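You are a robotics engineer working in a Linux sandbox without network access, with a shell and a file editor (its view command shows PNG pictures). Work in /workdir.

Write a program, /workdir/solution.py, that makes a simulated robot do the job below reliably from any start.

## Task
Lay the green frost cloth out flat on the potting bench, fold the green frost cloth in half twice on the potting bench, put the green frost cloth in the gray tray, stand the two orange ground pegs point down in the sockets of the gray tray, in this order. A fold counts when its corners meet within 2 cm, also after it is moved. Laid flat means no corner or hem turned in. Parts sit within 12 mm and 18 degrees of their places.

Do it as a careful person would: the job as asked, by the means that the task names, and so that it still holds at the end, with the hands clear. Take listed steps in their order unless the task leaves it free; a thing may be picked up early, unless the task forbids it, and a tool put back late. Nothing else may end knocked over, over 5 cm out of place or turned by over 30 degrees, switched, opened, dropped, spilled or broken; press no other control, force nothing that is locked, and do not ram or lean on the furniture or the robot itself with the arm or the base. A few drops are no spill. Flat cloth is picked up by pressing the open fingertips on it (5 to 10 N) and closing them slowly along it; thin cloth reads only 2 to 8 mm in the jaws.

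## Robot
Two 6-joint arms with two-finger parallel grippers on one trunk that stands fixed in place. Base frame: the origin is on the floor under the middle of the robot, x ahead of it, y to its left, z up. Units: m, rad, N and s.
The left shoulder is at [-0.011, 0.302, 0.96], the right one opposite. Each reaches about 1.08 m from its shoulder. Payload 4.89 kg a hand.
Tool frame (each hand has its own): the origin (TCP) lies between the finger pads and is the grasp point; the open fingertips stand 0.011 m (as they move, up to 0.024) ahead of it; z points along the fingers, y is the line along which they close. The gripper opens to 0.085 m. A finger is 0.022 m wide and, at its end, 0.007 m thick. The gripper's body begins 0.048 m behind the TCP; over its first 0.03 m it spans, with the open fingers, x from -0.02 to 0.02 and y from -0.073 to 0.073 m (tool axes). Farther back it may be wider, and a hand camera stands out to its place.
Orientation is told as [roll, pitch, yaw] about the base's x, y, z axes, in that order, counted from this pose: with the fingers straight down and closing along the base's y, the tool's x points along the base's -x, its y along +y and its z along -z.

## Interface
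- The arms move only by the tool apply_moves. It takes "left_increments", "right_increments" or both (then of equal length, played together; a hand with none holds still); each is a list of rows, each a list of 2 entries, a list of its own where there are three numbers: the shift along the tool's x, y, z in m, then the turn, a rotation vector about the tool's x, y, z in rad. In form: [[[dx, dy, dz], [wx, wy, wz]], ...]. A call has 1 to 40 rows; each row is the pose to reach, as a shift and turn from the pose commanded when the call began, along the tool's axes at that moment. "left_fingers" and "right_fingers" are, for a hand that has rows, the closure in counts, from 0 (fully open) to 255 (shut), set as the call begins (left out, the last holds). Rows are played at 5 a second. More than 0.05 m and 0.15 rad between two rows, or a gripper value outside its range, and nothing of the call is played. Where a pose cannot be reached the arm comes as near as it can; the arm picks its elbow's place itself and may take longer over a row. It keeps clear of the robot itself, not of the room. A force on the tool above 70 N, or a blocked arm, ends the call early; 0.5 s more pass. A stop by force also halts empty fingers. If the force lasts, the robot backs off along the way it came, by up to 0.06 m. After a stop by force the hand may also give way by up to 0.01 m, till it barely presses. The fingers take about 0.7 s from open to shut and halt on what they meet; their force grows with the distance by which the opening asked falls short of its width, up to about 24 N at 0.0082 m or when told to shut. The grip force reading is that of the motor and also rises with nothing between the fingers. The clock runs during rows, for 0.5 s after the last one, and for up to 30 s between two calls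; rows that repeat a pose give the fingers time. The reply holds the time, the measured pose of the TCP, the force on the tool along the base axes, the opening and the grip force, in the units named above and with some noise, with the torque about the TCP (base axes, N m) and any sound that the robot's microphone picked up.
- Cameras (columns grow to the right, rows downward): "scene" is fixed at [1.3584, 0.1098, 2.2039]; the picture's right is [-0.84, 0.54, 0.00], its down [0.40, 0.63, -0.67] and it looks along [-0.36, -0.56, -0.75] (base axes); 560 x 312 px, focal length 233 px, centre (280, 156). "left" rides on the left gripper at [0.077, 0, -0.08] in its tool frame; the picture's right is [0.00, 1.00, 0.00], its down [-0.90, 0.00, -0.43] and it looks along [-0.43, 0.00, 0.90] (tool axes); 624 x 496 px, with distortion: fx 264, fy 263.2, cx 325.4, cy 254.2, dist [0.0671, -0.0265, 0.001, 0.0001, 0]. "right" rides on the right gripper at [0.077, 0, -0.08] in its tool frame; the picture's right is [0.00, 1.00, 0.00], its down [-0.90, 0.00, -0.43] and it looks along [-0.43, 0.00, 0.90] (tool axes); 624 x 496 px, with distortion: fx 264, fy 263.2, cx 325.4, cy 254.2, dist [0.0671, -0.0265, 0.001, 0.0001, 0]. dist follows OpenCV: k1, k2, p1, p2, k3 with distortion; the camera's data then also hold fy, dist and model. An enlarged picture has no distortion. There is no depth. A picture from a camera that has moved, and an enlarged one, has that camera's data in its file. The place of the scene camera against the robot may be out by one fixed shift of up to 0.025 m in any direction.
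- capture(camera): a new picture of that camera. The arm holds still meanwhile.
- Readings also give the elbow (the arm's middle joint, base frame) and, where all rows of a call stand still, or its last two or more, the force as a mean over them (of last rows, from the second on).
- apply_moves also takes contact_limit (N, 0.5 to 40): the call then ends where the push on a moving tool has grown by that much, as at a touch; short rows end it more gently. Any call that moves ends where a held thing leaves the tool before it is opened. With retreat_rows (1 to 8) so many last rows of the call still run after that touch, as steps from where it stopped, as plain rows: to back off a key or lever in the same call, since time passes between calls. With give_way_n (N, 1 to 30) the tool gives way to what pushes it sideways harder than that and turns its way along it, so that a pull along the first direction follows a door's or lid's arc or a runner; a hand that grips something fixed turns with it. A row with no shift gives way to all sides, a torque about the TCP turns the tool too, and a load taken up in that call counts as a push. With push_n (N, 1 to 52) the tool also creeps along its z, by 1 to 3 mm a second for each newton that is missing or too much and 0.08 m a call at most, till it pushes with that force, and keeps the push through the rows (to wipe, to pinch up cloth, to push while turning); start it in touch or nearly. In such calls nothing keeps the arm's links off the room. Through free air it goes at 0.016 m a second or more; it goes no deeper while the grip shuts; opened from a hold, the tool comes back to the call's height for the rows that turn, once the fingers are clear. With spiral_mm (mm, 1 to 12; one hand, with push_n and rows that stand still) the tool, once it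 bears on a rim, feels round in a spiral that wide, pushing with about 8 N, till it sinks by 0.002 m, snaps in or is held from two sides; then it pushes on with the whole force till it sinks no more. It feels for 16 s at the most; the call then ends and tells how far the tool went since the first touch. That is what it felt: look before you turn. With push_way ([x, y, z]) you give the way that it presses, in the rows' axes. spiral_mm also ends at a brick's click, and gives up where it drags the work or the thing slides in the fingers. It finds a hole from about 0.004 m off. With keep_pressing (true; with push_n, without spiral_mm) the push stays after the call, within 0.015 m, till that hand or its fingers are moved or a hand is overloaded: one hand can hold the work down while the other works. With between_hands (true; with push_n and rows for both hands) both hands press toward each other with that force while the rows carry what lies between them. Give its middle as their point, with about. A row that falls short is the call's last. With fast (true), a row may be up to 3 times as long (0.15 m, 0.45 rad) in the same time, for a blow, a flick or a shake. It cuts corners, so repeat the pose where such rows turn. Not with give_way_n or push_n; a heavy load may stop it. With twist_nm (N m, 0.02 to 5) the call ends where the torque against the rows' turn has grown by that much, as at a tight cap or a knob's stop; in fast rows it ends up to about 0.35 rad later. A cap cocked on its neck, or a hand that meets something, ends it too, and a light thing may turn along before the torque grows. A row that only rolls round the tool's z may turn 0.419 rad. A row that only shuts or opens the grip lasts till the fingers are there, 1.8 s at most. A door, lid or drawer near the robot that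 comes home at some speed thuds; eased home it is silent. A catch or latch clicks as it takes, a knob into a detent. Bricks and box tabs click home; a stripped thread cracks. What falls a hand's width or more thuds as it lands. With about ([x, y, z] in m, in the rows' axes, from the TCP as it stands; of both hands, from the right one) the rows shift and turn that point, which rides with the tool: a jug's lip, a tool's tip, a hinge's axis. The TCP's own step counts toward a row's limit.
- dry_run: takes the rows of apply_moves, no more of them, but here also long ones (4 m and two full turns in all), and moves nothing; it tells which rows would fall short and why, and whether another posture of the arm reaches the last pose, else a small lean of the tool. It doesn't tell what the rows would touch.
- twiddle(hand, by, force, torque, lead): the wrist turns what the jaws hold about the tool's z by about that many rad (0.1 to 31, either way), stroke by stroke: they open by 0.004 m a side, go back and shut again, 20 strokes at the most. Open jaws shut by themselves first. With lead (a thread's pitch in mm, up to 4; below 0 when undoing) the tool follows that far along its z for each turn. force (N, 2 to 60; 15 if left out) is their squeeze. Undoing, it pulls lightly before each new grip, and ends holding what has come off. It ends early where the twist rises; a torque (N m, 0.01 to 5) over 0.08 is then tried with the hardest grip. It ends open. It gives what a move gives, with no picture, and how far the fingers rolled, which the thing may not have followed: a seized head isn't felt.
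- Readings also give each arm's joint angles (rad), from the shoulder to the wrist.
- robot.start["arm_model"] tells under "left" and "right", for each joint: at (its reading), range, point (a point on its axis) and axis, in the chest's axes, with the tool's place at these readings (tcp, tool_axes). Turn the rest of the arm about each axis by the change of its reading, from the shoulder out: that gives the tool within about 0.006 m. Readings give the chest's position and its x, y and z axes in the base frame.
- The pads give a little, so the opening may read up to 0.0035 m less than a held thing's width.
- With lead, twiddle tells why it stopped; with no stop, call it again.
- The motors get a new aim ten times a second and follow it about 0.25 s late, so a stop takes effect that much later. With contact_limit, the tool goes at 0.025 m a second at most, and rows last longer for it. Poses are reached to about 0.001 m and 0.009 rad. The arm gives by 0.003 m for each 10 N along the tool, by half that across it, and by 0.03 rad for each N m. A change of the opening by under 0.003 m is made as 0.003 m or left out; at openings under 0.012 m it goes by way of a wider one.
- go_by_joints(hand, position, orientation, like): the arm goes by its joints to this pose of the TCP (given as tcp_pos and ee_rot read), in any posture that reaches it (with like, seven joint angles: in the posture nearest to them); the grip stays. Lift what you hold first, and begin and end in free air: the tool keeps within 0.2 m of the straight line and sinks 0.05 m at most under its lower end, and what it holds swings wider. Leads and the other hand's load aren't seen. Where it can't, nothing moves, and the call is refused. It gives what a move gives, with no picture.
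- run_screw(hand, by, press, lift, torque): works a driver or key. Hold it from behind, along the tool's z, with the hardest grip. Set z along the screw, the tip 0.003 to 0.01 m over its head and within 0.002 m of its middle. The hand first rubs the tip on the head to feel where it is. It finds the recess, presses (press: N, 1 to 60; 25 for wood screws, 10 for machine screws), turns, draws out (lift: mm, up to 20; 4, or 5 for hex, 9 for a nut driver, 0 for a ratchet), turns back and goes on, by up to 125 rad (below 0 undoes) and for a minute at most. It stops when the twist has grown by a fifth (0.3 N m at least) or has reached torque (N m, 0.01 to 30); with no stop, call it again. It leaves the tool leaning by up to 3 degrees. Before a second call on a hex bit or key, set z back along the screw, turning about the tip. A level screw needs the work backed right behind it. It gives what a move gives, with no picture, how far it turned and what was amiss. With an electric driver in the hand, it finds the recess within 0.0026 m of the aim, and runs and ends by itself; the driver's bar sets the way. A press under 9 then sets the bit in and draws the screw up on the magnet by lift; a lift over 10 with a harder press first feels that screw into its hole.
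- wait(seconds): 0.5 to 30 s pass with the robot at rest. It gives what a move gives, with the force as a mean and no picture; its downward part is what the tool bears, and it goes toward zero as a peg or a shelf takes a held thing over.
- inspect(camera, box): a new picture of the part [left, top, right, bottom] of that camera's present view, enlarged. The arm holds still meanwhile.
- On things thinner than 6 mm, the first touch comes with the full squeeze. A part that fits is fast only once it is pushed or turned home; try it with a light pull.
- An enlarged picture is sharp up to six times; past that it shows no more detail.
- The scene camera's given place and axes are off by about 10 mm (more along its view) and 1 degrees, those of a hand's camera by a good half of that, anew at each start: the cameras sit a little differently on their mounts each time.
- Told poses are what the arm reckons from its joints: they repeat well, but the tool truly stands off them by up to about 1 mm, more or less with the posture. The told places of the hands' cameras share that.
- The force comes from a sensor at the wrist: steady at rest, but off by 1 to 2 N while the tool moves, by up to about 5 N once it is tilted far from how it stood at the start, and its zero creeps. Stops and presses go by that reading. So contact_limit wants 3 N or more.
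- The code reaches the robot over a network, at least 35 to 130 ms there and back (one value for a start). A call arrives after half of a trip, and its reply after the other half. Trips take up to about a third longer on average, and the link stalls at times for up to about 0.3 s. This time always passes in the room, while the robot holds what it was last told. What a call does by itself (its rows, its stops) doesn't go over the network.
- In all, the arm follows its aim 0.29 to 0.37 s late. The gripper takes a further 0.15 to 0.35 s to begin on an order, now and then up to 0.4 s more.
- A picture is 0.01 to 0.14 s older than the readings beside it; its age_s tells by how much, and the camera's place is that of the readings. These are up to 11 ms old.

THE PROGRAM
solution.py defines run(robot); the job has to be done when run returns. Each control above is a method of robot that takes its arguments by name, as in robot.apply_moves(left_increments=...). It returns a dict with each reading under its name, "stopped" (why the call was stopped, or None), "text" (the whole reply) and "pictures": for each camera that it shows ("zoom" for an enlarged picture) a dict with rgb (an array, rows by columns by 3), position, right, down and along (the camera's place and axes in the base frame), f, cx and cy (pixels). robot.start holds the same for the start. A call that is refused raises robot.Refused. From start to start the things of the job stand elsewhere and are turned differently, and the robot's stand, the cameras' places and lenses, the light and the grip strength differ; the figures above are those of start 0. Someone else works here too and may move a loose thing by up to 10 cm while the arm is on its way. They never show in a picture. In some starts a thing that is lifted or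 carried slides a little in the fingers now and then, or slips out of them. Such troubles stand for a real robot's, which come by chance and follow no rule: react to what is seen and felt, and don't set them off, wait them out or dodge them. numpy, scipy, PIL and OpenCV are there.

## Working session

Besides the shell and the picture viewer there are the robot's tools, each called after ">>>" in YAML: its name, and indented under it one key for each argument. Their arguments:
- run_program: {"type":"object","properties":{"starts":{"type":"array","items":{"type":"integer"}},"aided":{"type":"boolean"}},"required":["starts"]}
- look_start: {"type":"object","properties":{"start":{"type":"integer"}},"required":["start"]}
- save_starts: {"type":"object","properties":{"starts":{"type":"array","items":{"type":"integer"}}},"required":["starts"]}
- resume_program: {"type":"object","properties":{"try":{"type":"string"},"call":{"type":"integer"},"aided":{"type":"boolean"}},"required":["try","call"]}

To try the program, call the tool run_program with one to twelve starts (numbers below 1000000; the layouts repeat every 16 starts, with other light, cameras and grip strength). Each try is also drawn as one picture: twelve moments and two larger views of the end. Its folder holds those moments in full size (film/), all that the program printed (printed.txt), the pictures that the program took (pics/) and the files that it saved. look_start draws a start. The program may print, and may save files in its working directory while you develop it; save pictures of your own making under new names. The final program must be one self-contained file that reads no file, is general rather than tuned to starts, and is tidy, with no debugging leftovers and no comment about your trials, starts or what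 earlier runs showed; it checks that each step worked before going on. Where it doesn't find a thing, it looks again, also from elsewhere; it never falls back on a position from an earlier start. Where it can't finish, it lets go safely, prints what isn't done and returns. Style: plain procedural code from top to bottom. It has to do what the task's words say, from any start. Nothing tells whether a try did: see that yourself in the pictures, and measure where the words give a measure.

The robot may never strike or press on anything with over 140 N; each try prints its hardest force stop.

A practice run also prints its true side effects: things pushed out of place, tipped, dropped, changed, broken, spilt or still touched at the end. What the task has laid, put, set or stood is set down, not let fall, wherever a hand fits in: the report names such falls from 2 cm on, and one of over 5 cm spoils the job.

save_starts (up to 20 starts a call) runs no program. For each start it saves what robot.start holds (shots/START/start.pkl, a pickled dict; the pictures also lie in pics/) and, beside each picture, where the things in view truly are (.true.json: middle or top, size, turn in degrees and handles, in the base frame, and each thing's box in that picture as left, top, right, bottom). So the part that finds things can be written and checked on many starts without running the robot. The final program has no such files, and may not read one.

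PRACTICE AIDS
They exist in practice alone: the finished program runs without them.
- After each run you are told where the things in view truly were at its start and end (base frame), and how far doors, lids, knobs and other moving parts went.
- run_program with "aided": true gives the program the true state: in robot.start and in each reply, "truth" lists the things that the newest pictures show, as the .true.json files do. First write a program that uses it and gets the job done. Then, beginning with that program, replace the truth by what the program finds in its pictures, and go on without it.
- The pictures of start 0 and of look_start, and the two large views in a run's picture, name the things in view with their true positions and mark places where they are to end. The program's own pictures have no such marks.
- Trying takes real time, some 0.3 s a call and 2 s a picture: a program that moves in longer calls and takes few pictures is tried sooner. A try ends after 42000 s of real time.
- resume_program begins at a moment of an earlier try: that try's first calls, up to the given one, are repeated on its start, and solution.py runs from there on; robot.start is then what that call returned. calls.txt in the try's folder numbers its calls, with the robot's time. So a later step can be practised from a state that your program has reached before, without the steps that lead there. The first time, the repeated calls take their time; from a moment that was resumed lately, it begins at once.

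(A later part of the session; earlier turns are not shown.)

```bash
cd /workdir; cat dev/core.py
```

```text
from types import SimpleNamespace

import cv2
import numpy as np
from scipy.ndimage import gaussian_filter1d, maximum_filter1d
from scipy.optimize import least_squares
from scipy.spatial.transform import Rotation

HANDS = ("left", "right")
DOWN = np.diag([-1.0, 1.0, -1.0])
SHORT, LONG = 0.37, 0.45
EDGE = -0.264
TIP = 0.024
RIM = 0.063
SOCKET = (-0.157, 0.06)
FINGERS_ROW = 318
S = SimpleNamespace()


class Unfinished(Exception):
    """A step could not be done."""


# ---------------------------------------------------------------- geometry

def unit(v):
    return np.asarray(v, float) / np.linalg.norm(v)


def heading(v):
    return np.arctan2(v[1], v[0])


def along(angle):
    return np.array([np.cos(angle), np.sin(angle)])


def wrap(angle):
    return (angle + np.pi) % (2 * np.pi) - np.pi


def cross(a, b):
    return a[..., 0] * b[..., 1] - a[..., 1] * b[..., 0]


def to_bench(point):
    return S.axes.T @ (np.asarray(point) - S.origin)


def set_frame(origin, yaw):
    """Work in the frame with this origin and yaw from now on."""
    S.origin, S.axes = np.array(origin, float), Rotation.from_euler("z", yaw).as_matrix()
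    S.shoulder = {h: to_bench(np.add(S.robot.start["chest position"], S.robot.start["arm_model"][h]["point"][0]))
                  for h in HANDS}
    S.aim, S.told = {}, {h: tool(h) for h in HANDS}
    for hand in HANDS:
        place, axes = tool(hand)
        S.aim[hand] = np.array([*place, heading(axes[:, 1]) - np.pi / 2, 0.0, 0.0])
        S.aim[hand][3] = wrap(S.aim[hand][3])


def tool(hand):
    axes = Rotation.from_euler("xyz", S.now[hand + "_ee_rot"]).as_matrix() @ DOWN
    return to_bench(S.now[hand + "_tcp_pos"]), S.axes.T @ axes


def attitude(yaw=0.0, tilt=0.0, roll=0.0):
    return Rotation.from_euler("xyz", [roll, -tilt, yaw]).as_matrix() @ DOWN


def arm_span(hand, place, axes):
    """How far upper arm and forearm must stretch for a tool pose, and the arm's bearing."""
    wrist = place - 0.242 * axes[:, 2] - S.shoulder[hand]
    offset = -0.134 if hand == "left" else 0.134
    bearing = heading(wrist) - np.arcsin(np.clip(offset / np.hypot(*wrist[:2]), -1, 1))
    side = np.array([*along(bearing + np.pi / 2), 0])
    return np.linalg.norm(wrist - offset * side - 0.1 * unit(np.cross(axes[:, 2], side))), bearing


def bearing_to(hand, spot):
    return arm_span(hand, np.array([*spot[:2], 0.0]), DOWN)[1]


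def reaching(hand, pose):
    """The tool's axes for a pose, leaning outward or inward as far as the arm's length demands."""
    side = np.array([*along(bearing_to(hand, pose) + np.pi / 2), 0])
    upright, best = attitude(*pose[3:]), None
    outward = arm_span(hand, pose[:3], upright)[0] > 0.5
    for lean in np.arange(0, 1.6, 0.02) if outward else np.arange(0, -0.9, -0.02):
        axes = Rotation.from_rotvec(-lean * side).as_matrix() @ upright
        span = arm_span(hand, pose[:3], axes)[0]
        excess = span - 0.805 if outward else 0.2 - span
        if best is None or excess < best[0]:
            best = excess, axes
        if excess < 0:
            break
    return best[1]


def farthest(hand, y, z):
    """How far over the bench a hand gets along a line."""
    for x in np.arange(0.2, EDGE, -0.01):
        pose = np.array([x, y, z, 0, 0, 0])
        if arm_span(hand, pose[:3], reaching(hand, pose))[0] < 0.806:
            break
    return x


# ------------------------------------------------------------------ motion

def act(name, **args):
    reply = getattr(S.robot, name)(**args)
    if "left_tcp_pos" in reply:
        S.now = reply
    return reply


def move(step=0.045, fingers=None, settle=0, pressed=False, options=None, **ways):
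    """Lead hands through poses (x, y, z, yaw, tilt, roll); what is None or left out stays. True if undisturbed."""
    rows = {h: [S.told[h] if pressed else tool(h)] for h in ways}
    for leg in zip(*ways.values()):
        ends = {h: np.array([old if new is None else new for old, new in zip(S.aim[h], [*pose] + [None] * 6)])
                for h, pose in zip(ways, leg)}
        count = max(max(np.linalg.norm((ends[h] - S.aim[h])[:3]) / step, np.linalg.norm((ends[h] - S.aim[h])[3:]) / 0.13)
                    for h in ways)
        for share in np.linspace(0, 1, int(count) + 2)[1:]:
            poses = {h: S.aim[h] + share * (ends[h] - S.aim[h]) for h in ways}
            gaps = {h: (poses[h][:3] - rows[h][-1][0],
                        Rotation.from_matrix(rows[h][-1][1].T @ reaching(h, poses[h])).as_rotvec()) for h in ways}
            parts = 1 + int(max(max(np.linalg.norm(shift) / 0.048, np.linalg.norm(turn) / 0.14)
                                for shift, turn in gaps.values()))
            for hand, (shift, turn) in gaps.items():
                for _ in range(parts):
                    place, axes = rows[hand][-1]
                    rows[hand].append((place + shift / parts, axes @ Rotation.from_rotvec(turn / parts).as_matrix()))
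        S.aim.update(ends)
    rows = {h: way + way[-1:] * settle for h, way in rows.items()}
    for first in range(0, len(next(iter(rows.values()))) - 1, 39):
        args = dict(options or {})
        for hand, way in rows.items():
            place, axes = way[first]
            args[hand + "_increments"] = [[(axes.T @ (p - place)).tolist(),
                                           Rotation.from_matrix(axes.T @ a).as_rotvec().tolist()]
                                          for p, a in way[first + 1:first + 40]]
            S.told[hand] = way[:first + 40][-1]
            if fingers is not None:
                args[hand + "_fingers"] = fingers
        stopped = act("apply_moves", **args)["stopped"]
        if stopped or max(np.linalg.norm(tool(h)[0] - S.told[h][0]) for h in ways) > 0.012:
            for hand in ways:
                place, axes = S.told[hand] = tool(hand)
                S.aim[hand][:3] = place
                S.aim[hand][3] += wrap(heading(axes[:, 1]) - np.pi / 2 - S.aim[hand][3])
            return False
    return True


def grip(hands, fingers, rows=2, **options):
    args = {}
    for hand in hands:
        args[hand + "_increments"] = [[[0, 0, 0], [0, 0, 0]]] * rows
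        args[hand + "_fingers"] = fingers
    act("apply_moves", **args, **options)


def counts(opening):
    return int(round(255 * (1 - opening / 0.0853)))


# ------------------------------------------------------------------ seeing

def camera(picture, fix):
    """Place and axes of the camera in the working frame, with its mount's error taken out."""
    axes = S.axes.T @ np.array([picture["right"], picture["down"], picture["along"]]).T
    return to_bench(picture["position"]) + axes @ fix[:3], axes @ Rotation.from_rotvec(fix[3:]).as_matrix()


def project(picture, fix, points):
    place, axes = camera(picture, fix)
    seen = (points - place) @ axes
    x, y = (np.clip(seen[..., i] / np.maximum(seen[..., 2], 1e-3), -1.5, 1.5) for i in (0, 1))
    k1, k2, p1, p2, k3 = picture.get("dist", np.zeros(5))
    r = x * x + y * y
    radial = 1 + k1 * r + k2 * r ** 2 + k3 * r ** 3
    x, y = x * radial + 2 * p1 * x * y + p2 * (r + 2 * x * x), y * radial + p1 * (r + 2 * y * y) + 2 * p2 * x * y
    return np.stack([picture["cx"] + picture["f"] * x, picture["cy"] + picture.get("fy", picture["f"]) * y], -1)


def top_view(picture, fix, middle, half, height, cell):
    """The picture drawn onto a level square (columns along x, rows along y), and which cells it shows."""
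    ticks = np.arange(-half, half, cell)
    x, y = np.meshgrid(middle[0] + ticks, middle[1] + ticks)
    pixels = project(picture, fix, np.dstack([x, y, np.full_like(x, height)])).astype(np.float32)
    rgb = cv2.remap(np.ascontiguousarray(picture["rgb"]), pixels, None, cv2.INTER_CUBIC)
    shown = (pixels > 1).all(-1) & (pixels < np.array(picture["rgb"].shape[1::-1]) - 2).all(-1)
    return SimpleNamespace(rgb=rgb, shown=shown, pixels=pixels, corner=np.array(middle[:2]) - half, cell=cell, x=x, y=y)


def logs_of(view):
    return np.log(cv2.GaussianBlur(view.rgb.astype(np.float32), (0, 0), 1.0) + 6).transpose(2, 0, 1)


def green_of(view):
    """Cells that are greener than the bench round them, in light or shade."""
    red, green, blue = logs_of(view)
    tint = green - (red + blue) / 2
    ground = np.median(np.append(tint[view.shown & (tint < 0.12)], 0.02))
    mask = ((tint > ground + 0.075) & (green > red - 0.05) & view.shown).astype(np.uint8)
    return cv2.morphologyEx(cv2.medianBlur(mask, 3), cv2.MORPH_CLOSE, np.ones((3, 3)))


def outline_of(view, mask):
    """The largest patch's border, counterclockwise, a point every millimetre; None without one."""
    borders = cv2.findContours(mask, cv2.RETR_EXTERNAL, cv2.CHAIN_APPROX_NONE)[0]
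    border = max(borders, key=cv2.contourArea, default=None)
    if border is None or cv2.contourArea(border) * view.cell ** 2 < 0.0004:
        return None
    line = gaussian_filter1d(border[:, 0] * view.cell + view.corner, 1.0, axis=0, mode="wrap")
    line = line if cross(line, np.roll(line, -1, 0)).sum() > 0 else line[::-1]
    length = np.concatenate([[0], np.cumsum(np.linalg.norm(np.diff(line, axis=0), axis=1))])
    return np.stack([np.interp(np.arange(0, length[-1], 0.001), length, line[:, i]) for i in (0, 1)], 1)


def straight_run(line):
    """How many millimetres of a line run straight from its start."""
    for length in range(10, min(len(line) // 2, 600), 5):
        if np.abs(cross(line[:length] - line[0], unit(line[length] - line[0]))).max() > 0.0012 + 0.000025 * length:
            break
    return length


def corners_of(line):
    """The outline's points that may be corners of the cloth, with their inward direction and a merit."""
    back, ahead = line - np.roll(line, 16, 0), np.roll(line, -16, 0) - line
    turn = np.arctan2(cross(back, ahead), (back * ahead).sum(1))
    found = []
    for index in np.flatnonzero((turn > 0.9) & (turn == maximum_filter1d(turn, 25, mode="wrap"))):
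        onward = np.roll(line, -index, 0)
        sides = onward[4:], onward[::-1][3:]
        a, b = (unit(side[12:20].mean(0) - side[:8].mean(0)) for side in sides)
        angle = np.arctan2(cross(a, b), a @ b)
        if not 0.3 < angle < 2.4:
            continue
        tip = sides[0][:20].mean(0) + a * cross(sides[1][:20].mean(0) - sides[0][:20].mean(0), b) / cross(a, b)
        blunt = np.linalg.norm(line - tip, axis=1).min() * np.tan(angle / 2)
        runs = [straight_run(side) / 1000 for side in sides]
        merit = -abs(angle - 1.55) / 0.25 - max(0, blunt - 0.0012) / 0.001 + np.log(min(*runs, 0.08) / 0.02)
        found.append(SimpleNamespace(place=tip if blunt < 0.003 and angle > 1.1 else line[index], inward=unit(a + b),
                                     index=index, angle=angle, blunt=blunt, runs=runs, merit=merit))
    return found


def pegs_in(view):
    """The orange pegs lying in a view: the middle of each and the way its point shows."""
    red, green, blue = logs_of(view)
    found = []
    for level in (0.45, 0.52, 0.6, 0.7, 0.85):
        labels = cv2.connectedComponents(((red - blue > level) & (red - green > level / 4) & view.shown).astype(np.uint8))[1]
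        for label in np.flatnonzero(np.abs(np.bincount(labels.ravel()) * view.cell ** 2 - 0.0018) < 0.0009):
            cells = np.stack([view.x[labels == label], view.y[labels == label]], 1)
            middle = cells.mean(0)
            way = np.linalg.svd(cells - middle, full_matrices=False)[2][0]
            run, side = (cells - middle) @ way, cross(way, cells - middle)
            place = middle + way * (run.max() + run.min()) / 2
            if (0.088 < np.ptp(run) < 0.115 and 0.02 < np.ptp(side) < 0.042
                    and all(np.linalg.norm(place - peg.place) > 0.02 for peg in found)):
                found.append(SimpleNamespace(place=place, way=way * np.sign(run.max() + run.min())))
    return found


def tray_in(view):
    """The tray's middle, yaw and sockets in a view drawn at the height of its rim; None if it does not show."""
    shade = np.log(cv2.cvtColor(view.rgb, cv2.COLOR_RGB2GRAY).astype(np.float32) + 10)
    shade = cv2.GaussianBlur(shade, (0, 0), 0.0006 / view.cell)

    def at(points):
        cells = ((points - view.corner) / view.cell).astype(np.float32)
        return cv2.remap(shade, cells, None, cv2.INTER_LINEAR, borderMode=cv2.BORDER_REPLICATE)

    grid = np.dstack([view.x, view.y])
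    rings = sum(np.tanh((at(grid + 0.012 * way) - at(grid + 0.0085 * way)) / 0.2)
                for way in along(np.arange(16) * np.pi / 8).T) / 16 * view.shown
    rings = cv2.GaussianBlur(rings.astype(np.float32), (0, 0), 0.0007 / view.cell)
    peaks = (rings == cv2.dilate(rings, np.ones((15, 15)))) & (rings > 0.35)
    order = np.argsort(-rings[peaks])[:25]
    best = (0.9, None)
    for left, left_merit in zip(grid[peaks][order], rings[peaks][order]):
        for right, right_merit in zip(grid[peaks][order], rings[peaks][order]):
            if abs(np.linalg.norm(left - right) - 2 * SOCKET[1]) < 0.006:
                across = unit(left - right)
                ahead = np.array([across[1], -across[0]])
                middle = (left + right) / 2 - SOCKET[0] * ahead
                walls = middle + np.array([np.outer(np.linspace(-0.13, 0.0, 30), ahead) + side * 0.122 * across
                                           for side in (1, -1)])
                rim = np.tanh(np.ptp([at(walls + shift * across) for shift in np.linspace(-0.004, 0.004, 7)], axis=0) / 0.3)
                merit = min(left_merit, right_merit) + rim.mean(1).min()
                if merit > best[0]:
                    best = merit, SimpleNamespace(middle=middle, yaw=heading(ahead), sockets=[left, right], merit=merit)
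    return best[1]


def landmarks(picture):
    """Distinct spots on the bench in a picture: their rays in the camera's axes, looks and bearings."""
    place, axes = camera(picture, np.zeros(6))
    view = top_view(picture, np.zeros(6), place, 1.3 * place[2], 0.0, place[2] / 300)
    usable = (cv2.erode(view.shown.astype(np.uint8), np.ones((9, 9))) > 0) & (view.pixels[..., 1] < FINGERS_ROW)
    usable &= (view.x > EDGE) & (view.x < 0.2) & (view.y > -0.75)
    keys, looks = cv2.SIFT_create(2000, contrastThreshold=0.006).detectAndCompute(
        cv2.cvtColor(view.rgb, cv2.COLOR_RGB2GRAY), usable.astype(np.uint8))
    spots = np.array([[*((np.array(k.pt) - 0.25) * view.cell + view.corner), 0] for k in keys]).reshape(-1, 3)
    return SimpleNamespace(spots=spots, rays=(spots - place) @ axes, looks=looks, angles=np.radians([k.angle for k in keys]))


def mount_error(pictures):
    """The camera's shift and turn on its mount that make the pictures agree, and how many spots bear it out."""
    marks, pairs = [landmarks(p) for p in pictures], []
    for i, a in enumerate(marks):
        for j, b in enumerate(marks[:i]):
            if min(len(a.spots), len(b.spots)) > 1:
                same = np.array([(m.queryIdx, m.trainIdx) for m, n in cv2.BFMatcher().knnMatch(a.looks, b.looks, k=2)
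                                 if m.distance < 0.8 * n.distance], int).reshape(-1, 2).T
                same = same[:, (np.linalg.norm(a.spots[same[0]] - b.spots[same[1]], axis=1) < 0.04)
                            & (np.cos(a.angles[same[0]] - b.angles[same[1]]) > 0.9)]
                pairs.append(((i, a.rays[same[0]]), (j, b.rays[same[1]])))

    def misses(fix):
        cameras, gaps = [camera(p, fix) for p in pictures], [0.05 * fix]
        for pair in pairs:
            ends = []
            for index, rays in pair:
                place, rays = cameras[index][0], rays @ cameras[index][1].T
                ends.append(place[:2] - rays[:, :2] * place[2] / rays[:, 2:])
            gaps.append((ends[0] - ends[1]).ravel())
        return np.concatenate(gaps)

    fix = np.zeros(6)
    for scale in (0.01, 0.003, 0.001, 0.0005):
        fix = least_squares(misses, fix, loss="cauchy", f_scale=scale, x_scale=0.01).x
    return fix, (np.abs(misses(fix)[6:]).reshape(-1, 2).max(1) < 0.001).sum()


def snap(hand):
    return act("capture", camera=hand)["pictures"][hand]


def zoom(hand, middle, half, height=0.002, cell=0.001):
    """A sharp top view of a square on the bench, from where the hand stands."""
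    lens = dict(S.lens[hand])
    place, axes = tool(hand)
    lens.update(position=S.origin + S.axes @ (place + axes @ S.mount[hand][0]),
                **dict(zip(("right", "down", "along"), (S.axes @ axes @ S.mount[hand][1]).T)))
    pixels = project(lens, S.fix[hand], np.array([[middle[0] + a, middle[1] + b, height]
                                                  for a in (-half, 0, half) for b in (-half, 0, half)]))
    low, high = np.maximum(pixels.min(0), 0), np.minimum(pixels.max(0), [lens["rgb"].shape[1], FINGERS_ROW])
    picture = act("inspect", camera=hand, box=[int(v) for v in (*low, *high)])["pictures"]["zoom"]
    return top_view(picture, S.fix[hand], middle, half, height, cell)


def eye_pose(hand, eye, *angles):
    """The pose that puts the hand's camera at a place."""
    return (*(np.array(eye) - attitude(*angles) @ S.mount[hand][0]), *angles, *[0] * (3 - len(angles)))


# ------------------------------------------------------------------ survey

def wake(robot):
    S.robot, S.now = robot, robot.start
    set_frame((0, 0, 0.8), 0.0)
    S.lens = {h: robot.start["pictures"][h] for h in HANDS}
    S.fix = {h: np.zeros(6) for h in HANDS}
    S.mount = {}
    for hand in HANDS:
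        (place, axes), (eye, eye_axes) = tool(hand), camera(S.lens[hand], S.fix[hand])
        S.mount[hand] = axes.T @ (eye - place), axes.T @ eye_axes


def find_kit():
    """Take the bench's frame roughly from the two pegs, seen from high above."""
    for ahead, aside, yaw in ((0.5, 0.0, 0.0), (0.6, 0.15, 0.3), (0.42, -0.15, -0.3), (0.65, -0.1, 0.0)):
        move(left=[(ahead, aside + 0.25, 0.47, yaw)], right=[(ahead, aside - 0.3, 0.47, yaw)], fingers=0, settle=1)
        for hand in HANDS:
            pegs = pegs_in(top_view(snap(hand), S.fix[hand], (0.6, 0.0), 0.8, 0.022, 0.002))
            for a in pegs:
                for b in pegs:
                    gap = b.place - a.place
                    if 0.1 < np.linalg.norm(gap) < 0.18 and a.way @ b.way < -0.9 and cross(a.place, gap) > 0:
                        yaw = heading(gap) - np.pi / 2
                        set_frame((*((a.place + b.place) / 2 + 0.227 * along(yaw)), S.origin[2]), yaw)
                        return
    raise Unfinished("the pegs and the tray were not found")


def survey():
    """Measure the bench's height, the cameras' mounts and the tray, whose middle becomes the frame's origin."""
    find_kit()
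    move(left=[(-0.21, 0.2, 0.3, 0.0), (None, None, 0.055)], right=[(-0.05, -0.45, 0.4, 0.0), ()], fingers=255)
    if move(left=[(None, None, -0.02)], step=0.01, options={"contact_limit": 4}):
        raise Unfinished("the bench was not felt")
    S.origin[2] += tool("left")[0][2] - TIP
    S.aim["left"][2] = TIP
    move(left=[(None, None, 0.25)])
    eyes = {"left": (-0.2, 0.06, 0.32), "right": (-0.1, -0.45, 0.32)}
    pictures = {h: [] for h in HANDS}
    for angles in ((1.0, -0.2, 0.0), (0.0, -0.2, 0.4), (0.0, -0.2, -0.4), (-0.9, -0.2, 0.0), (0.0, 0.1, 0.0)):
        move(**{h: [eye_pose(h, eyes[h], *angles)] for h in HANDS}, fingers=0, settle=2)
        for hand in HANDS:
            pictures[hand].append(snap(hand))
    for hand in HANDS:
        S.fix[hand], support = mount_error(pictures[hand])
        note('fix', hand, (S.fix[hand] * 1000).round(1), support)
    tray = find_tray()
    set_frame(S.origin + S.axes @ [*tray.middle, 0], heading(S.axes[:, 0]) + tray.yaw)


def find_tray():
    for x, y, z, yaw in ((-0.2, 0.0, 0.32, 0.0), (-0.17, 0.06, 0.36, 0.4), (-0.25, -0.05, 0.42, -0.3)):
        move(left=[eye_pose("left", (x, y, z), yaw, 0.0)], fingers=0, settle=1)
        tray = tray_in(zoom("left", (-0.1, 0.0), 0.2, RIM, 0.0007))
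        if tray:
            return tray
    raise Unfinished("the tray was not found")


# ------------------------------------------------------------------- cloth

def overview():
    """The cloth's outline, seen by the right hand from above the free part of the bench."""
    eye = np.array([max(-0.2, S.shoulder["right"][0] + 0.45), -0.45, 0.5])
    move(right=[(None, None, max(S.aim["right"][2], 0.15)),
                eye_pose("right", eye, 0.0, np.arctan2(-0.06 - eye[0], eye[2]) - 0.22)], fingers=0, settle=1)
    view = zoom("right", (-0.04, -0.47), 0.36)
    line = outline_of(view, green_of(view))
    shown('over', view, line)
    return line


def roomy(spot, yaw, tilt):
    """Whether the hand's camera stays clear of the bench, the kit and the things beyond the free part."""
    x, y, z = np.array([*spot, 0]) + attitude(yaw, tilt) @ [0.1, 0, -0.104]
    return z > (0.1 if y > -0.16 else 0.06) and not (x > -0.04 and y < -0.7) and not (x > 0.15 and y > -0.25)


def pinch_attitude(hand, spot, closing, yaw_near=None):
    """Yaw and tilt, with level fingertips, that reach a spot and close as nearly as may be along a direction."""
    bearing, options = bearing_to(hand, spot), []
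    for half_turn in (0, np.pi):
        for skew in np.arange(-8, 9) / 10:
            yaw = bearing + wrap(heading(closing) - np.pi / 2 + half_turn + skew - bearing)
            for tilt in np.arange(-8, 4) / 10:
                cost = 2 * abs(skew) + abs(tilt) + 0.15 * abs(yaw - (bearing if yaw_near is None else yaw_near))
                options.append((cost, yaw, tilt))
    for _, yaw, tilt in sorted(options):
        if (abs(yaw - bearing) < 2.8 and roomy(spot, yaw, tilt)
                and arm_span(hand, np.array([*spot, 0.04]), attitude(yaw, tilt))[0] < 0.808):
            return yaw, tilt
    return None


def tips_at(spot, height, yaw, tilt, roll=0.0):
    """The pose that has the shut fingertips at a height over a spot."""
    return (*(np.array([*spot, height]) - TIP * attitude(yaw, tilt, roll)[:, 2]), yaw, tilt, roll)


def holds(hand):
    return S.now[hand + "_opening"] > 0.001


def rise(hand, heights, **options):
    """Go straight up by these heights, counted from the commanded pose."""
    up = tool(hand)[1][2]
    act("apply_moves", **{hand + "_increments": [[(up * h).tolist(), [0, 0, 0]] for h in heights]}, **options)
    S.aim[hand][:3] = tool(hand)[0]


def pinch(hand, spot, yaw, tilt, opening, roll=0.0, press=0.002, above=0.015):
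    """Press the open fingertips on the cloth, close them along it and lift a little."""
    move(**{hand: [tips_at(spot, above, yaw, tilt, roll)]}, fingers=counts(opening), settle=1)
    f0 = S.now[hand + "_force"][2]
    move(**{hand: [tips_at(spot, -0.015, yaw, tilt, roll)]}, step=0.01, options={"contact_limit": 4})
    f1 = S.now[hand + "_force"][2]
    rise(hand, [-press])
    f2, z = S.now[hand + "_force"][2], tool(hand)[0][2]
    rise(hand, [0, 0.008, 0.016], **{hand + "_fingers": 255})
    note('   pinch', hand, 'z %.4f' % z, 'F %.0f %.0f' % (f1 - f0, f2 - f0), S.now[hand + "_opening"], near(hand))
    return holds(hand)


def take_corner(hand, place, inward, deep=0.014, yaw_near=None, press=0.002, slope=0.07):
    """Pinch a corner or hem: the outer finger lands on the bench beside it, the inner one on the cloth."""
    yaw, tilt = pinch_attitude(hand, place, inward, yaw_near)
    roll = slope * np.sign(along(yaw + np.pi / 2) @ inward)
    return pinch(hand, place + deep * inward, yaw, tilt, 2 * deep + 0.01, roll, press)


def standing(spot, height, opening, yaw, tilt, roll):
    """The pose that has the point between the fingertips over a spot and their lowest edge at a height."""
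    axes = attitude(yaw, tilt, roll)
    ahead = TIP - 0.057 + np.sqrt(0.057 ** 2 - (opening / 2 - 0.0063) ** 2)
    drop = 0.011 * abs(axes[2, 0]) + (opening / 2 + 0.007) * abs(axes[2, 1])
    return (*(np.array([*spot, height + drop]) - ahead * axes[:, 2]), yaw, tilt, roll)


def astride(hold, opening, height):
    """The pose with the inner finger on the cloth at the hold's depth and the outer one on the bench."""
    roll = hold.side * 0.001 * hold.layers / (hold.depth + 0.015)
    return standing(hold.place + (hold.depth - opening / 2) * hold.inward, height, opening, hold.yaw, hold.tilt, roll)


def hold_at(hand, place, inward, layers=1, depth=0.05, yaw_near=None):
    yaw, tilt = pinch_attitude(hand, place, inward, yaw_near)
    return SimpleNamespace(place=np.array(place[:2]), inward=inward, layers=layers, depth=depth, yaw=yaw, tilt=tilt,
                           side=np.sign(along(yaw + np.pi / 2) @ inward))


def gather(holds_, gap=0.008, press=0.002, stages=3):
    """Press the open fingertips astride the hem and sweep it up against the inner finger."""
    wide = max(hold.depth for hold in holds_.values()) + gap
    move(**{h: [astride(hold, wide, 0.03)] for h, hold in holds_.items()}, fingers=counts(wide))
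    free = {h: (S.now[h + "_force"][2], np.array(S.now[h + "_ft_torque"])) for h in holds_}
    move(**{h: [astride(hold, wide, -press)] for h, hold in holds_.items()}, step=0.012, settle=1)
    for opening in np.linspace(wide, 0, stages + 1)[1:]:
        note('   F', [(round(S.now[h + "_force"][2] - free[h][0]), round(float(cross(holds_[h].inward, (S.axes.T @ (free[h][1] - S.now[h + "_ft_torque"]))[:2]) / (opening / 2 + 0.013)), 1)) for h in holds_])
        lift = [0.004, 0.012] if opening == 0 else []
        move(**{h: [astride(hold, opening, z) for z in [-press] * (2 if lift else 1) + lift] for h, hold in holds_.items()},
             fingers=counts(opening), pressed=True)
    return all(holds(h) for h in holds_)
```

```bash
cd /workdir; cat dev/flat.py; cat dev/dbg.py; cat dev/kin.py; cat dev/mk.sh dev/v.sh dev/l.sh
```

```text
# ------------------------------------------------------------- laying flat

ANCHOR = np.array([-0.235, -0.185])
DRAG = unit([0.61, -0.79])
PARKED = (-0.25, 0.16, 0.3, 0.0, 0.0, 0.0)
ACROSS = np.array([0.0, 1.0])


def turned(hand, wanted, offset):
    """The yaw nearest to the wanted one that is whole half turns from an offset, within the wrist's range."""
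    options = offset + np.pi * np.arange(-3, 4)
    options = options[np.abs(options - bearing_to(hand, S.aim[hand])) < 2.7]
    return options[np.argmin(np.abs(options - wanted))]


def hover(hand, spot, yaw, tilt, half=0.07, height=0.125):
    """The cloth's outline round a spot, from close above it."""
    above = (*(np.array([*spot, 0.0]) - height * attitude(yaw, tilt)[:, 2]), yaw, tilt, 0.0)
    move(**{hand: [(None, None, max(S.aim[hand][2], 0.12)), above]}, fingers=0, settle=1)
    view = zoom(hand, spot, half, cell=half / 140)
    line = outline_of(view, green_of(view))
    shown('close', view, line)
    inside = cv2.erode(view.shown.astype(np.uint8), np.ones((21, 21)), borderValue=0)
    return [c for c in (corners_of(line) if line is not None else [])
            if inside[tuple(np.clip((c.place - view.corner) / view.cell, 0, 279).astype(int)[::-1])]]


def corner_again(hand, corner, yaw_near=None):
    """A corner as it shows from close by; None if it is no longer there."""
    stance = pinch_attitude(hand, corner.place, corner.inward, yaw_near)
    near_by = [c for c in (hover(hand, corner.place, *stance) if stance else [])
               if np.linalg.norm(c.place - corner.place) < 0.035 and c.inward @ corner.inward > 0.5
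               and pinch_attitude(hand, c.place + 0.02 * c.inward, c.inward, yaw_near)]
    return max(near_by, key=lambda c: c.merit, default=None)


def pick_corner(hand, corner, yaw_near=None):
    """Look at a corner from close by and pinch it, a little deeper if the first pinch is empty."""
    for deep in (0.015, 0.021):
        corner = corner_again(hand, corner, yaw_near)
        if corner is None:
            return False
        if take_corner(hand, corner.place, corner.inward, deep, yaw_near):
            return True
    return False


def press_on(hand, start, end, closing, opening=0.0):
    """Set the fingertips on the cloth, in an attitude that will also serve at the end of a slide."""
    farther = max(start, end, key=lambda p: np.linalg.norm(p - S.shoulder[hand][:2]))
    stance = pinch_attitude(hand, farther, closing, S.aim[hand][3])
    if stance:
        move(**{hand: [(None, None, max(S.aim[hand][2], 0.1))] + [standing(start, z, opening, *stance, 0.0) for z in (0.07, 0.015)]},
             fingers=counts(opening))
        move(**{hand: [standing(start, -0.001, opening, *stance, 0.0)]}, step=0.012, options={"contact_limit": 5})
    return stance is not None


def draw(hand, shift):
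    """Slide the pressed fingertips, and with them the cloth's top layer, and lift them."""
    move(**{hand: [(*(S.aim[hand][:2] + shift),)]}, step=0.025, pressed=True)
    move(**{hand: [(None, None, S.aim[hand][2] + 0.08)]})


def slide(hand, start, shift, closing=ACROSS, opening=0.0):
    if press_on(hand, start, start + shift, closing, opening):
        draw(hand, shift)


def let_go(*hands):
    grip(hands, 0, rows=3)
    move(**{h: [(None, None, S.aim[h][2] + 0.1)] for h in hands})


def park_left():
    move(left=[(None, None, max(S.aim["left"][2], 0.2)), PARKED], fingers=0)


def trail_out(length):
    """Hang the cloth from the right hand and trail it over the bench, its lowest corner near the left hand."""
    move(right=[(None, None, 0.32, None, 0, 0), (ANCHOR[0] + 0.06, -0.3, length + 0.04, heading(DRAG) + np.pi / 2)])
    move(right=[(*ANCHOR,)], step=0.025, settle=3)
    move(right=[(*(ANCHOR + (length - 0.1) * DRAG), 0.23)], step=0.035)


def take_tail():
    """With the cloth in the right hand, get its lowest corner into the left."""
    length = 0.58
    for _ in range(3):
        trail_out(length)
        if not holds("right"):
            return False
        corners = hover("left", ANCHOR + 0.08 * DRAG, *pinch_attitude("left", ANCHOR, DRAG, 0.0), half=0.16, height=0.22)
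        corners = [c for c in corners if c.inward @ DRAG > 0]
        tail = min(corners, key=lambda c: c.place @ DRAG - 0.012 * max(c.merit, -3), default=None)
        beyond = (tail.place - ANCHOR) @ DRAG if tail else 0.2
        note('tail %.3f' % beyond, tail and (tail.place.round(3), round(tail.merit, 1)), near('right'))
        if tail and (tail.place[1] > -0.19 or tail.place[0] < EDGE + 0.025):
            shift = min(max((-0.2 - tail.place[1]) / DRAG[1], (EDGE + 0.035 - tail.place[0]) / DRAG[0]), 0.08) * DRAG
            move(right=[(*(S.aim["right"][:2] + shift),)], step=0.025)
            tail.place = tail.place + shift
        if tail and tail.place[1] > -0.3 and pick_corner("left", tail, 0.0):
            return True
        length = max(0.35, length - max(0.0, beyond - 0.06))
        park_left()
    return False


def hang_and_lay(closing):
    """Stretch the cloth between the hands and lay it down toward the robot; tells the hands' distance, or None."""
    gap = S.aim["right"][:3] - S.aim["left"][:3]
    span, turn = np.linalg.norm(gap) - 0.03, wrap(-np.pi / 2 - heading(gap))
    yaws = {h: turned(h, S.aim[h][3] + turn, closing) for h in HANDS}
    height = 0.36 if closing == 0 else 0.5 if span < 0.37 else 0.42
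    side = -0.24 if height == 0.5 else -0.2
    x = min(0.0 if closing == 0 else 0.14, farthest("left", side, height))
    inward = 0.03 * unit(gap[:2])
    move(left=[(*(S.aim["left"][:2] + inward), 0.22, None, 0, 0), (x, side, height, yaws["left"])],
         right=[(*(S.aim["right"][:2] - inward), 0.26, None, 0, 0), (x, side - span, height, yaws["right"])], settle=1)
    slack = move(right=[(None, side - 0.62)], step=0.005, options={"contact_limit": 3})
    span = np.linalg.norm(tool("left")[0] - tool("right")[0])
    held = all(holds(h) for h in HANDS) and not slack
    note('span %.3f' % span, held, [(S.now[h + '_opening'], near(h), round(np.degrees(yaws[h]))) for h in HANDS])
    scene('hang', 0.2, 0.42)
    depth = 0.28 if span > 0.49 else 0.35 if span > 0.385 else 0.43
    y = side - span + 0.012
    x = min(x, 0.0) if y < -0.67 else x
    end = max(x - depth - 0.02, -0.3, S.shoulder["right"][0] + 0.21)
    way = [(x, height), (x - 0.02, min(height, depth + 0.005)), (end, max(0.045, depth - (x - end) + 0.06)), (end, 0.045)]
    move(left=[(a, side, b) for a, b in way], right=[(a, y, b) for a, b in way], step=0.035, settle=1)
    return span if held else None


def usable(corner):
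    x, y = corner.place
    return x > EDGE + 0.012 and y < -0.165 and y > -0.75 and pinch_attitude("right", corner.place, corner.inward)


def upper_tip(line):
    """Of the corners that trail behind a cloth laid doubled, the one that belongs to the upper layer."""
    tips = [c for c in corners_of(line) if c.inward[0] < -0.3 and c.place[0] > S.aim["left"][0] + 0.1 and usable(c)]
    tips = sorted(tips, key=lambda c: -c.merit - 30 * c.place[0])[:2]
    note('tips', [(c.place.round(3), round(c.merit, 1)) for c in tips])
    if len(tips) < 2 or np.linalg.norm(tips[0].place - tips[1].place) > 0.2 or tips[1].merit < -2.5:
        return tips[0] if tips else None
    slide("right", (tips[0].place + tips[1].place) / 2 - [np.abs(tips[0].place - tips[1].place)[1] / 2 + 0.03, 0], np.array([0.03, 0]))
    after = corners_of(overview())
    moved = [min(after, key=lambda c: np.linalg.norm(c.place - tip.place - [0.01, 0])) for tip in tips]
    note('moved', [(a.place - b.place).round(3) for a, b in zip(moved, tips)])
    return moved[int(np.argmax([a.place[0] - b.place[0] for a, b in zip(moved, tips)]))]


def open_from(corner):
    """Open the cloth from one corner: by its diagonal first, then by a hem."""
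    if pick_corner("right", corner) and take_tail():
        span = hang_and_lay(0.0)
        for _ in range(2):
            let_go("right")
            tip = upper_tip(overview()) if span and holds("left") else None
            if tip is None or not pick_corner("right", tip, 2.3):
                break
            span = hang_and_lay(np.pi / 2)
            if span is None or span < 0.49:
                break
    elif holds("right"):
        move(right=[(*(S.aim["right"][:2] + 0.05 * DRAG), 0.06)])


def whole_hems(line):
    """Hems that lie straight between two sound corners, as (corner for the left hand, corner for the right)."""
    corners = [c for c in corners_of(line) if c.merit > -1.2 and c.place[0] > EDGE + 0.012]
    hems = []
    for a, b in zip(corners, corners[1:] + corners[:1]):
        length = np.linalg.norm(b.place - a.place)
        between = np.roll(line, -a.index, 0)[:(b.index - a.index) % len(line)]
        if (min(abs(length - SHORT), abs(length - LONG)) < 0.022
                and np.abs(cross(between - a.place, unit(b.place - a.place))).max() < 0.025):
            hems.append(sorted((a, b), key=lambda c: c.place[0] - c.place[1]))
    return hems


def open_by(hem):
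    """Hang the cloth by one whole hem and lay it down anew."""
    turn = wrap(-np.pi / 2 - heading(hem[1].place - hem[0].place))
    if pick_corner("left", hem[0], -np.pi / 2 - turn) and pick_corner("right", hem[1], np.pi / 2 - turn):
        hang_and_lay(np.pi / 2)


def area_of(line):
    return cross(line, np.roll(line, -1, 0)).sum() / 2


def lies_flat(line):
    return len(whole_hems(line)) == 4 and area_of(line) > 0.96 * SHORT * LONG


def lay_flat():
    tried, pulled = [], 0
    for _ in range(16):
        line = overview()
        hems = whole_hems(line)
        note('area %.3f' % (area_of(line) / SHORT / LONG), 'hems', len(hems), [(c.place.round(3).tolist(), round(float(c.merit), 1)) for c in corners_of(line) if c.merit > -3])
        if lies_flat(line):
            return line
        if S.now['time'] - D.t0 > 290: return
        far = [h for h in hems if h[0].inward[0] < -0.4 and h[1].inward[0] < -0.4]
        if far and line[:, 0].min() < EDGE + 0.008 and pulled < 2:
            left, right = (c.place for c in far[0])
            depth = SHORT + LONG - np.linalg.norm(left - right)
            middle = (left + right) / 2
            slide("right", middle - [0.03, 0], np.array([max(0.03, EDGE + 0.03 + depth - middle[0]), -0.43 - middle[1]]), opening=0.085)
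            pulled += 1
            continue
        pulled = 0
        hems = [h for h in hems if h[0].place[1] > -0.33 and pinch_attitude("left", h[0].place, h[0].inward) and usable(h[1])
                and all(np.linalg.norm(h[0].place - p) > 0.01 for p in tried[-1:])]
        if hems:
            hem = max(hems, key=lambda h: min(c.merit for c in h) + 10 * np.linalg.norm(h[0].place - h[1].place))
            tried.append(hem[0].place)
            open_by(hem)
        else:
            corner = max(filter(usable, corners_of(line)),
                         key=lambda c: c.merit - 3 * sum(np.linalg.norm(c.place - p) < 0.015 for p in tried))
            tried.append(corner.place)
            open_from(corner)
        let_go(*HANDS)
        park_left()


# ---- development hooks
import os, re, time, pickle
T0 = time.time(); D = SimpleNamespace(k=0, truth=None)
N = int((re.findall(r'start(\d+)', os.getcwd()) or ['7'])[-1])
np.set_printoptions(suppress=True, linewidth=200)
def note(*a):
    with open('log.txt', 'a') as f: print('%5.0f' % S.now['time'], *a, file=f)
_act = act
def act(name, **args):
    r = _act(name, **args)
    for x in r.get('truth') or []:
        if x['name'] == 'green frost cloth': D.truth = x
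    if r.get('stopped') and 'as much as was asked' not in r['stopped']: note('  STOP', r['stopped'][:110])
    D.text = r.get('text', '')
    return r
_move = move
def move(*a, **k):
    ok = _move(*a, **k)
    if not ok and not S.now['stopped']: note('  SHORT', {h: (tool(h)[0].round(2), np.array(k[h][-1])) for h in HANDS if h in k}, [l for l in D.text.split('\n') if 'row' in l or 'reach' in l][:2])
    return ok
def ks():
    return np.array([to_bench(p) for p in D.truth['own_corners']])
def truth(tag=''):
    if D.truth: note(tag, 'open', D.truth['lies_open'], str((ks()*1000).round().astype(int).tolist()).replace(' ', ''))
def keep(tag, rgb):
    D.k += 1; cv2.imwrite('%02d_%s.jpg' % (D.k, tag), rgb[..., ::-1], [cv2.IMWRITE_JPEG_QUALITY, 90])
def shown(tag, view, line=None, marks=()):
    im = view.rgb.copy(); c = lambda p: tuple(((np.array(p[:2])-view.corner)/view.cell).round().astype(int))
    if D.truth:
        for i, q in enumerate(ks()): cv2.circle(im, c(q), 7, (255, 255, 0), 2)
    for q in marks: cv2.drawMarker(im, c(q), (255, 0, 0), cv2.MARKER_CROSS, 16, 2)
    if tag.startswith('over'): im = im[40:-40, 20:-110]; truth(tag)
    keep(tag, im.transpose(1, 0, 2)[::-1, ::-1].copy())
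def scene(tag, z=0.15, half=0.42):
    c = S.robot.start['pictures'].get('scene') or S.robot.capture(camera='scene')['pictures']['scene']
    d = S.origin + S.axes @ [-0.08, -0.42, z] - c['position']; Dz = d @ c['along']
    u = c['cx'] + c['f']*(d @ c['right'])/Dz; v = c['cy'] + c['f']*(d @ c['down'])/Dz; s = c['f']*half/Dz
    keep(tag, act('inspect', camera='scene', box=[int(max(0, u-1.1*s)), int(max(0, v-s)), int(min(560, u+1.1*s)), int(min(312, v+s))])['pictures']['zoom']['rgb']); truth(tag)
def boot(robot, fresh=False):
    """survey once per start number, cached for resumed runs"""
    f = '/workdir/dev/cal/%d.pkl' % N
    if os.path.exists(f) and not fresh:
        c = pickle.load(open(f, 'rb')); S.robot = robot; S.now = robot.start if 'left_tcp_pos' in robot.start else robot.wait(seconds=0.5)
        S.lens, S.fix, S.mount = c['lens'], c['fix'], c['mount']; set_frame(c['origin'], c['yaw'])
    else:
        if 'left' not in robot.start.get('pictures', {}):
            robot.start['pictures'] = {h: robot.capture(camera=h)['pictures'][h] for h in HANDS + ('scene',)}
        wake(robot); survey(); cache()
def cache():
    note('frame', S.origin.round(4), np.degrees(heading(S.axes[:, 0])).round(2))
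    os.makedirs('/workdir/dev/cal', exist_ok=True)
    pickle.dump(dict(lens=S.lens, fix=S.fix, mount=S.mount, origin=S.origin, yaw=heading(S.axes[:, 0])), open('/workdir/dev/cal/%d.pkl' % N, 'wb'))
def exp():
    n = int(open('/workdir/dev/exp.txt').read()); open('/workdir/dev/exp.txt', 'w').write(str(n+1)); return n
def tips(hand, i=None):
    act('inspect', camera=hand, box=[255, 265, 395, 376])
    K = ks() - tool(hand)[0]; near = np.argsort(np.linalg.norm(K, axis=1))[:2]
    note(hand, 'open', S.now[hand+'_opening'], {int(i): (K[i]*1000).round().astype(int).tolist() for i in near if np.linalg.norm(K[i]) < 0.08})
def scene2(tag, p, half):
    c = S.scenecam = getattr(S, 'scenecam', None) or S.robot.start['pictures'].get('scene') or S.robot.capture(camera='scene')['pictures']['scene']
    d = S.origin + S.axes @ p - c['position']; Dz = d @ c['along']
    u = c['cx'] + c['f']*(d @ c['right'])/Dz; v = c['cy'] + c['f']*(d @ c['down'])/Dz; s = c['f']*half/Dz
    keep(tag, act('inspect', camera='scene', box=[int(max(0, u-s)), int(max(0, v-s)), int(min(560, u+s)), int(min(312, v+s))])['pictures']['zoom']['rgb']); truth(tag)
def near(hand):
    if not D.truth: return ''
    K = np.linalg.norm(ks() - tool(hand)[0], axis=1); return 'k%d %.0f' % (K.argmin(), K.min()*1000)
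import sys, pickle, numpy as np
np.set_printoptions(suppress=True, precision=3, linewidth=200)
exec(open('/workdir/dev/core.py').read())
note = lambda *a: None
LAY = {0:(0.864,-0.05,0),1:(0.752,-0.399,-45),9:(0.823,-0.328,-45),2:(0.764,0.25,0),3:(0.814,0.2,0),7:(0.714,0.2,0),5:(0.914,0.2,0),8:(0.714,0.3,0),10:(0.714,0.35,0),11:(0.514,0.3,0),13:(0.814,0.15,0),14:(0.864,0.25,0),15:(0.664,0.25,0)}
def layout(n):
    x, y, a = LAY[n]; S.origin = np.array([x, y, 0.8]); S.axes = Rotation.from_euler('z', np.radians(a)).as_matrix()
    S.shoulder = {h: to_bench([0.06, s*0.42, 0.96]) for h, s in zip(HANDS, (1, -1))}
def skeleton(hand, place, axes):
    span, bearing = arm_span(hand, place, axes)
    side = np.array([*along(bearing + np.pi / 2), 0]); offset = (-0.134 if hand == 'left' else 0.134) * side
    base, centre = S.shoulder[hand], place - 0.242 * axes[:, 2]
    wrist = centre - 0.1 * unit(np.cross(axes[:, 2], side))
    way = unit(wrist - offset - base); run = min(0.425, (span**2 + 0.425**2 - 0.392**2) / (2*span))
    elbow = base + run*way + np.sqrt(0.425**2 - run**2) * np.cross(way, side)
    joints = np.array([base, base+offset, elbow+offset, elbow, wrist-offset, wrist, centre, place-0.06*axes[:, 2], place+axes@[0.06, 0, -0.08]])
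    return np.concatenate([np.linspace(a, b, 12) for a, b in zip(joints, joints[1:])])
def clearance(l, r, names=False):
    P = {h: np.array([*p, 0, 0, 0][:6], float) for h, p in zip(HANDS, (l, r))}
    a, b = (skeleton(h, P[h][:3], reaching(h, P[h])) for h in HANDS)
    d = np.linalg.norm(a[:, None] - b[None], axis=2); i, j = np.unravel_index(d.argmin(), d.shape)
    N = 'shoulder upper elbow fore w1 w2 tool cam'.split()
    return (round(d.min(), 3), N[i//12], N[j//12]) if names else d.min()
if __name__ == '__main__':
    h = np.pi/2
    for n, l, r, ok in [(1, (-0.28,-0.2,0.3,-h), (-0.27,-0.47,0.31,h), 0), (1, (-0.16,-0.24,0.33,-h), (-0.16,-0.69,0.33,h), 0), (1, (-0.21,-0.2,0.25,0), (-0.2,-0.67,0.26,0), 0),
        (1, (-0.2,-0.26,0.03,0.81,0.3), (0.058,-0.564,0.23,0.66), 0), (0, (-0.24,-0.31,0.1,-0.17,0.3), (0.03,-0.55,0.23,0.66), 0), (0, (-0.3,-0.2,0.045,-np.pi), (-0.11,-0.18,0.13,2.39), 0),
        (1, (-0.3,-0.2,0.045,0), (-0.3,-0.75,0.045,0), 1), (1, (-0.266,-0.2,0.17,0), (-0.266,-0.79,0.17,0), 1), (1, (-0.3,-0.2,0.045,0), (-0.1,-0.37,0.03,h), 1), (9, (-0.264,-0.2,0.23,-h), (-0.264,-0.61,0.23,h), 1),
        (1, (-0.21,-0.237,0.03,0.66,0.2), (0.058,-0.564,0.23,0.66), 1), (0, (-0.3,-0.2,0.15,0), (-0.3,-0.6,0.15,0), 1)]:
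        layout(n); print(n, 'ok' if ok else 'BLOCK', clearance(l, r, True))
#!/bin/sh
cd /workdir; cat dev/core.py dev/dbg.py $(for x in "$@"; do echo dev/$x.py; done) > solution.py; python3 -m py_compile solution.py
#!/bin/sh
# v.sh RUNGLOB pattern cols height : equal-height montage
cd /workdir; python3 - "$@" <<'P'
import sys, glob, re, os, cv2, numpy as np
run, pat, cols, H = sys.argv[1], sys.argv[2], int(sys.argv[3]), int(sys.argv[4])
ds = sorted(glob.glob('runs/%s_start*' % run), key=lambda d: (d[:8], int(re.search(r'start(\d+)', d).group(1))))
if len(sys.argv) > 5: ds = [d for d in ds if re.search(r'start(\d+)', d).group(1) in sys.argv[5].split(',')]
rows = []
for d in ds:
    ims = []
    for f in sorted(glob.glob(d+'/*.jpg')):
        if re.search(pat, os.path.basename(f)):
            im = cv2.imread(f); im = cv2.resize(im, (im.shape[1]*H//im.shape[0], H), interpolation=cv2.INTER_AREA)
            cv2.putText(im, d[5:8]+'/'+f.split('_start')[1][:-4], (3, 13), 0, 0.42, (0, 255, 255), 1); ims.append(im)
    rows.append(ims)
if cols < 0: rows = [sum(rows, [])]; cols = -cols
rows = [np.hstack(r[i:i+cols]) for r in rows for i in range(0, len(r), cols)]
W = max(r.shape[1] for r in rows)
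out = np.vstack([np.pad(r, ((0, 0), (0, W-r.shape[1]), (0, 0))) for r in rows]); cv2.imwrite('dev/m.png', out); print(out.shape)
P
#!/bin/sh
# l.sh RUN starts... : compact logs
r=$1; shift; for s in "$@"; do echo == $s; grep -v -E "fix|frame" /workdir/runs/${r}_start$s/log.txt | sed -E 's/np.float64//g; s/array//g; s/, dtype=object//g; s/ +/ /g; s/out of reach, approached as far as the arm can//; s/, /,/g' | grep -v -E "${X:-^ZZ}" | cut -c1-${W:-150}; done
```

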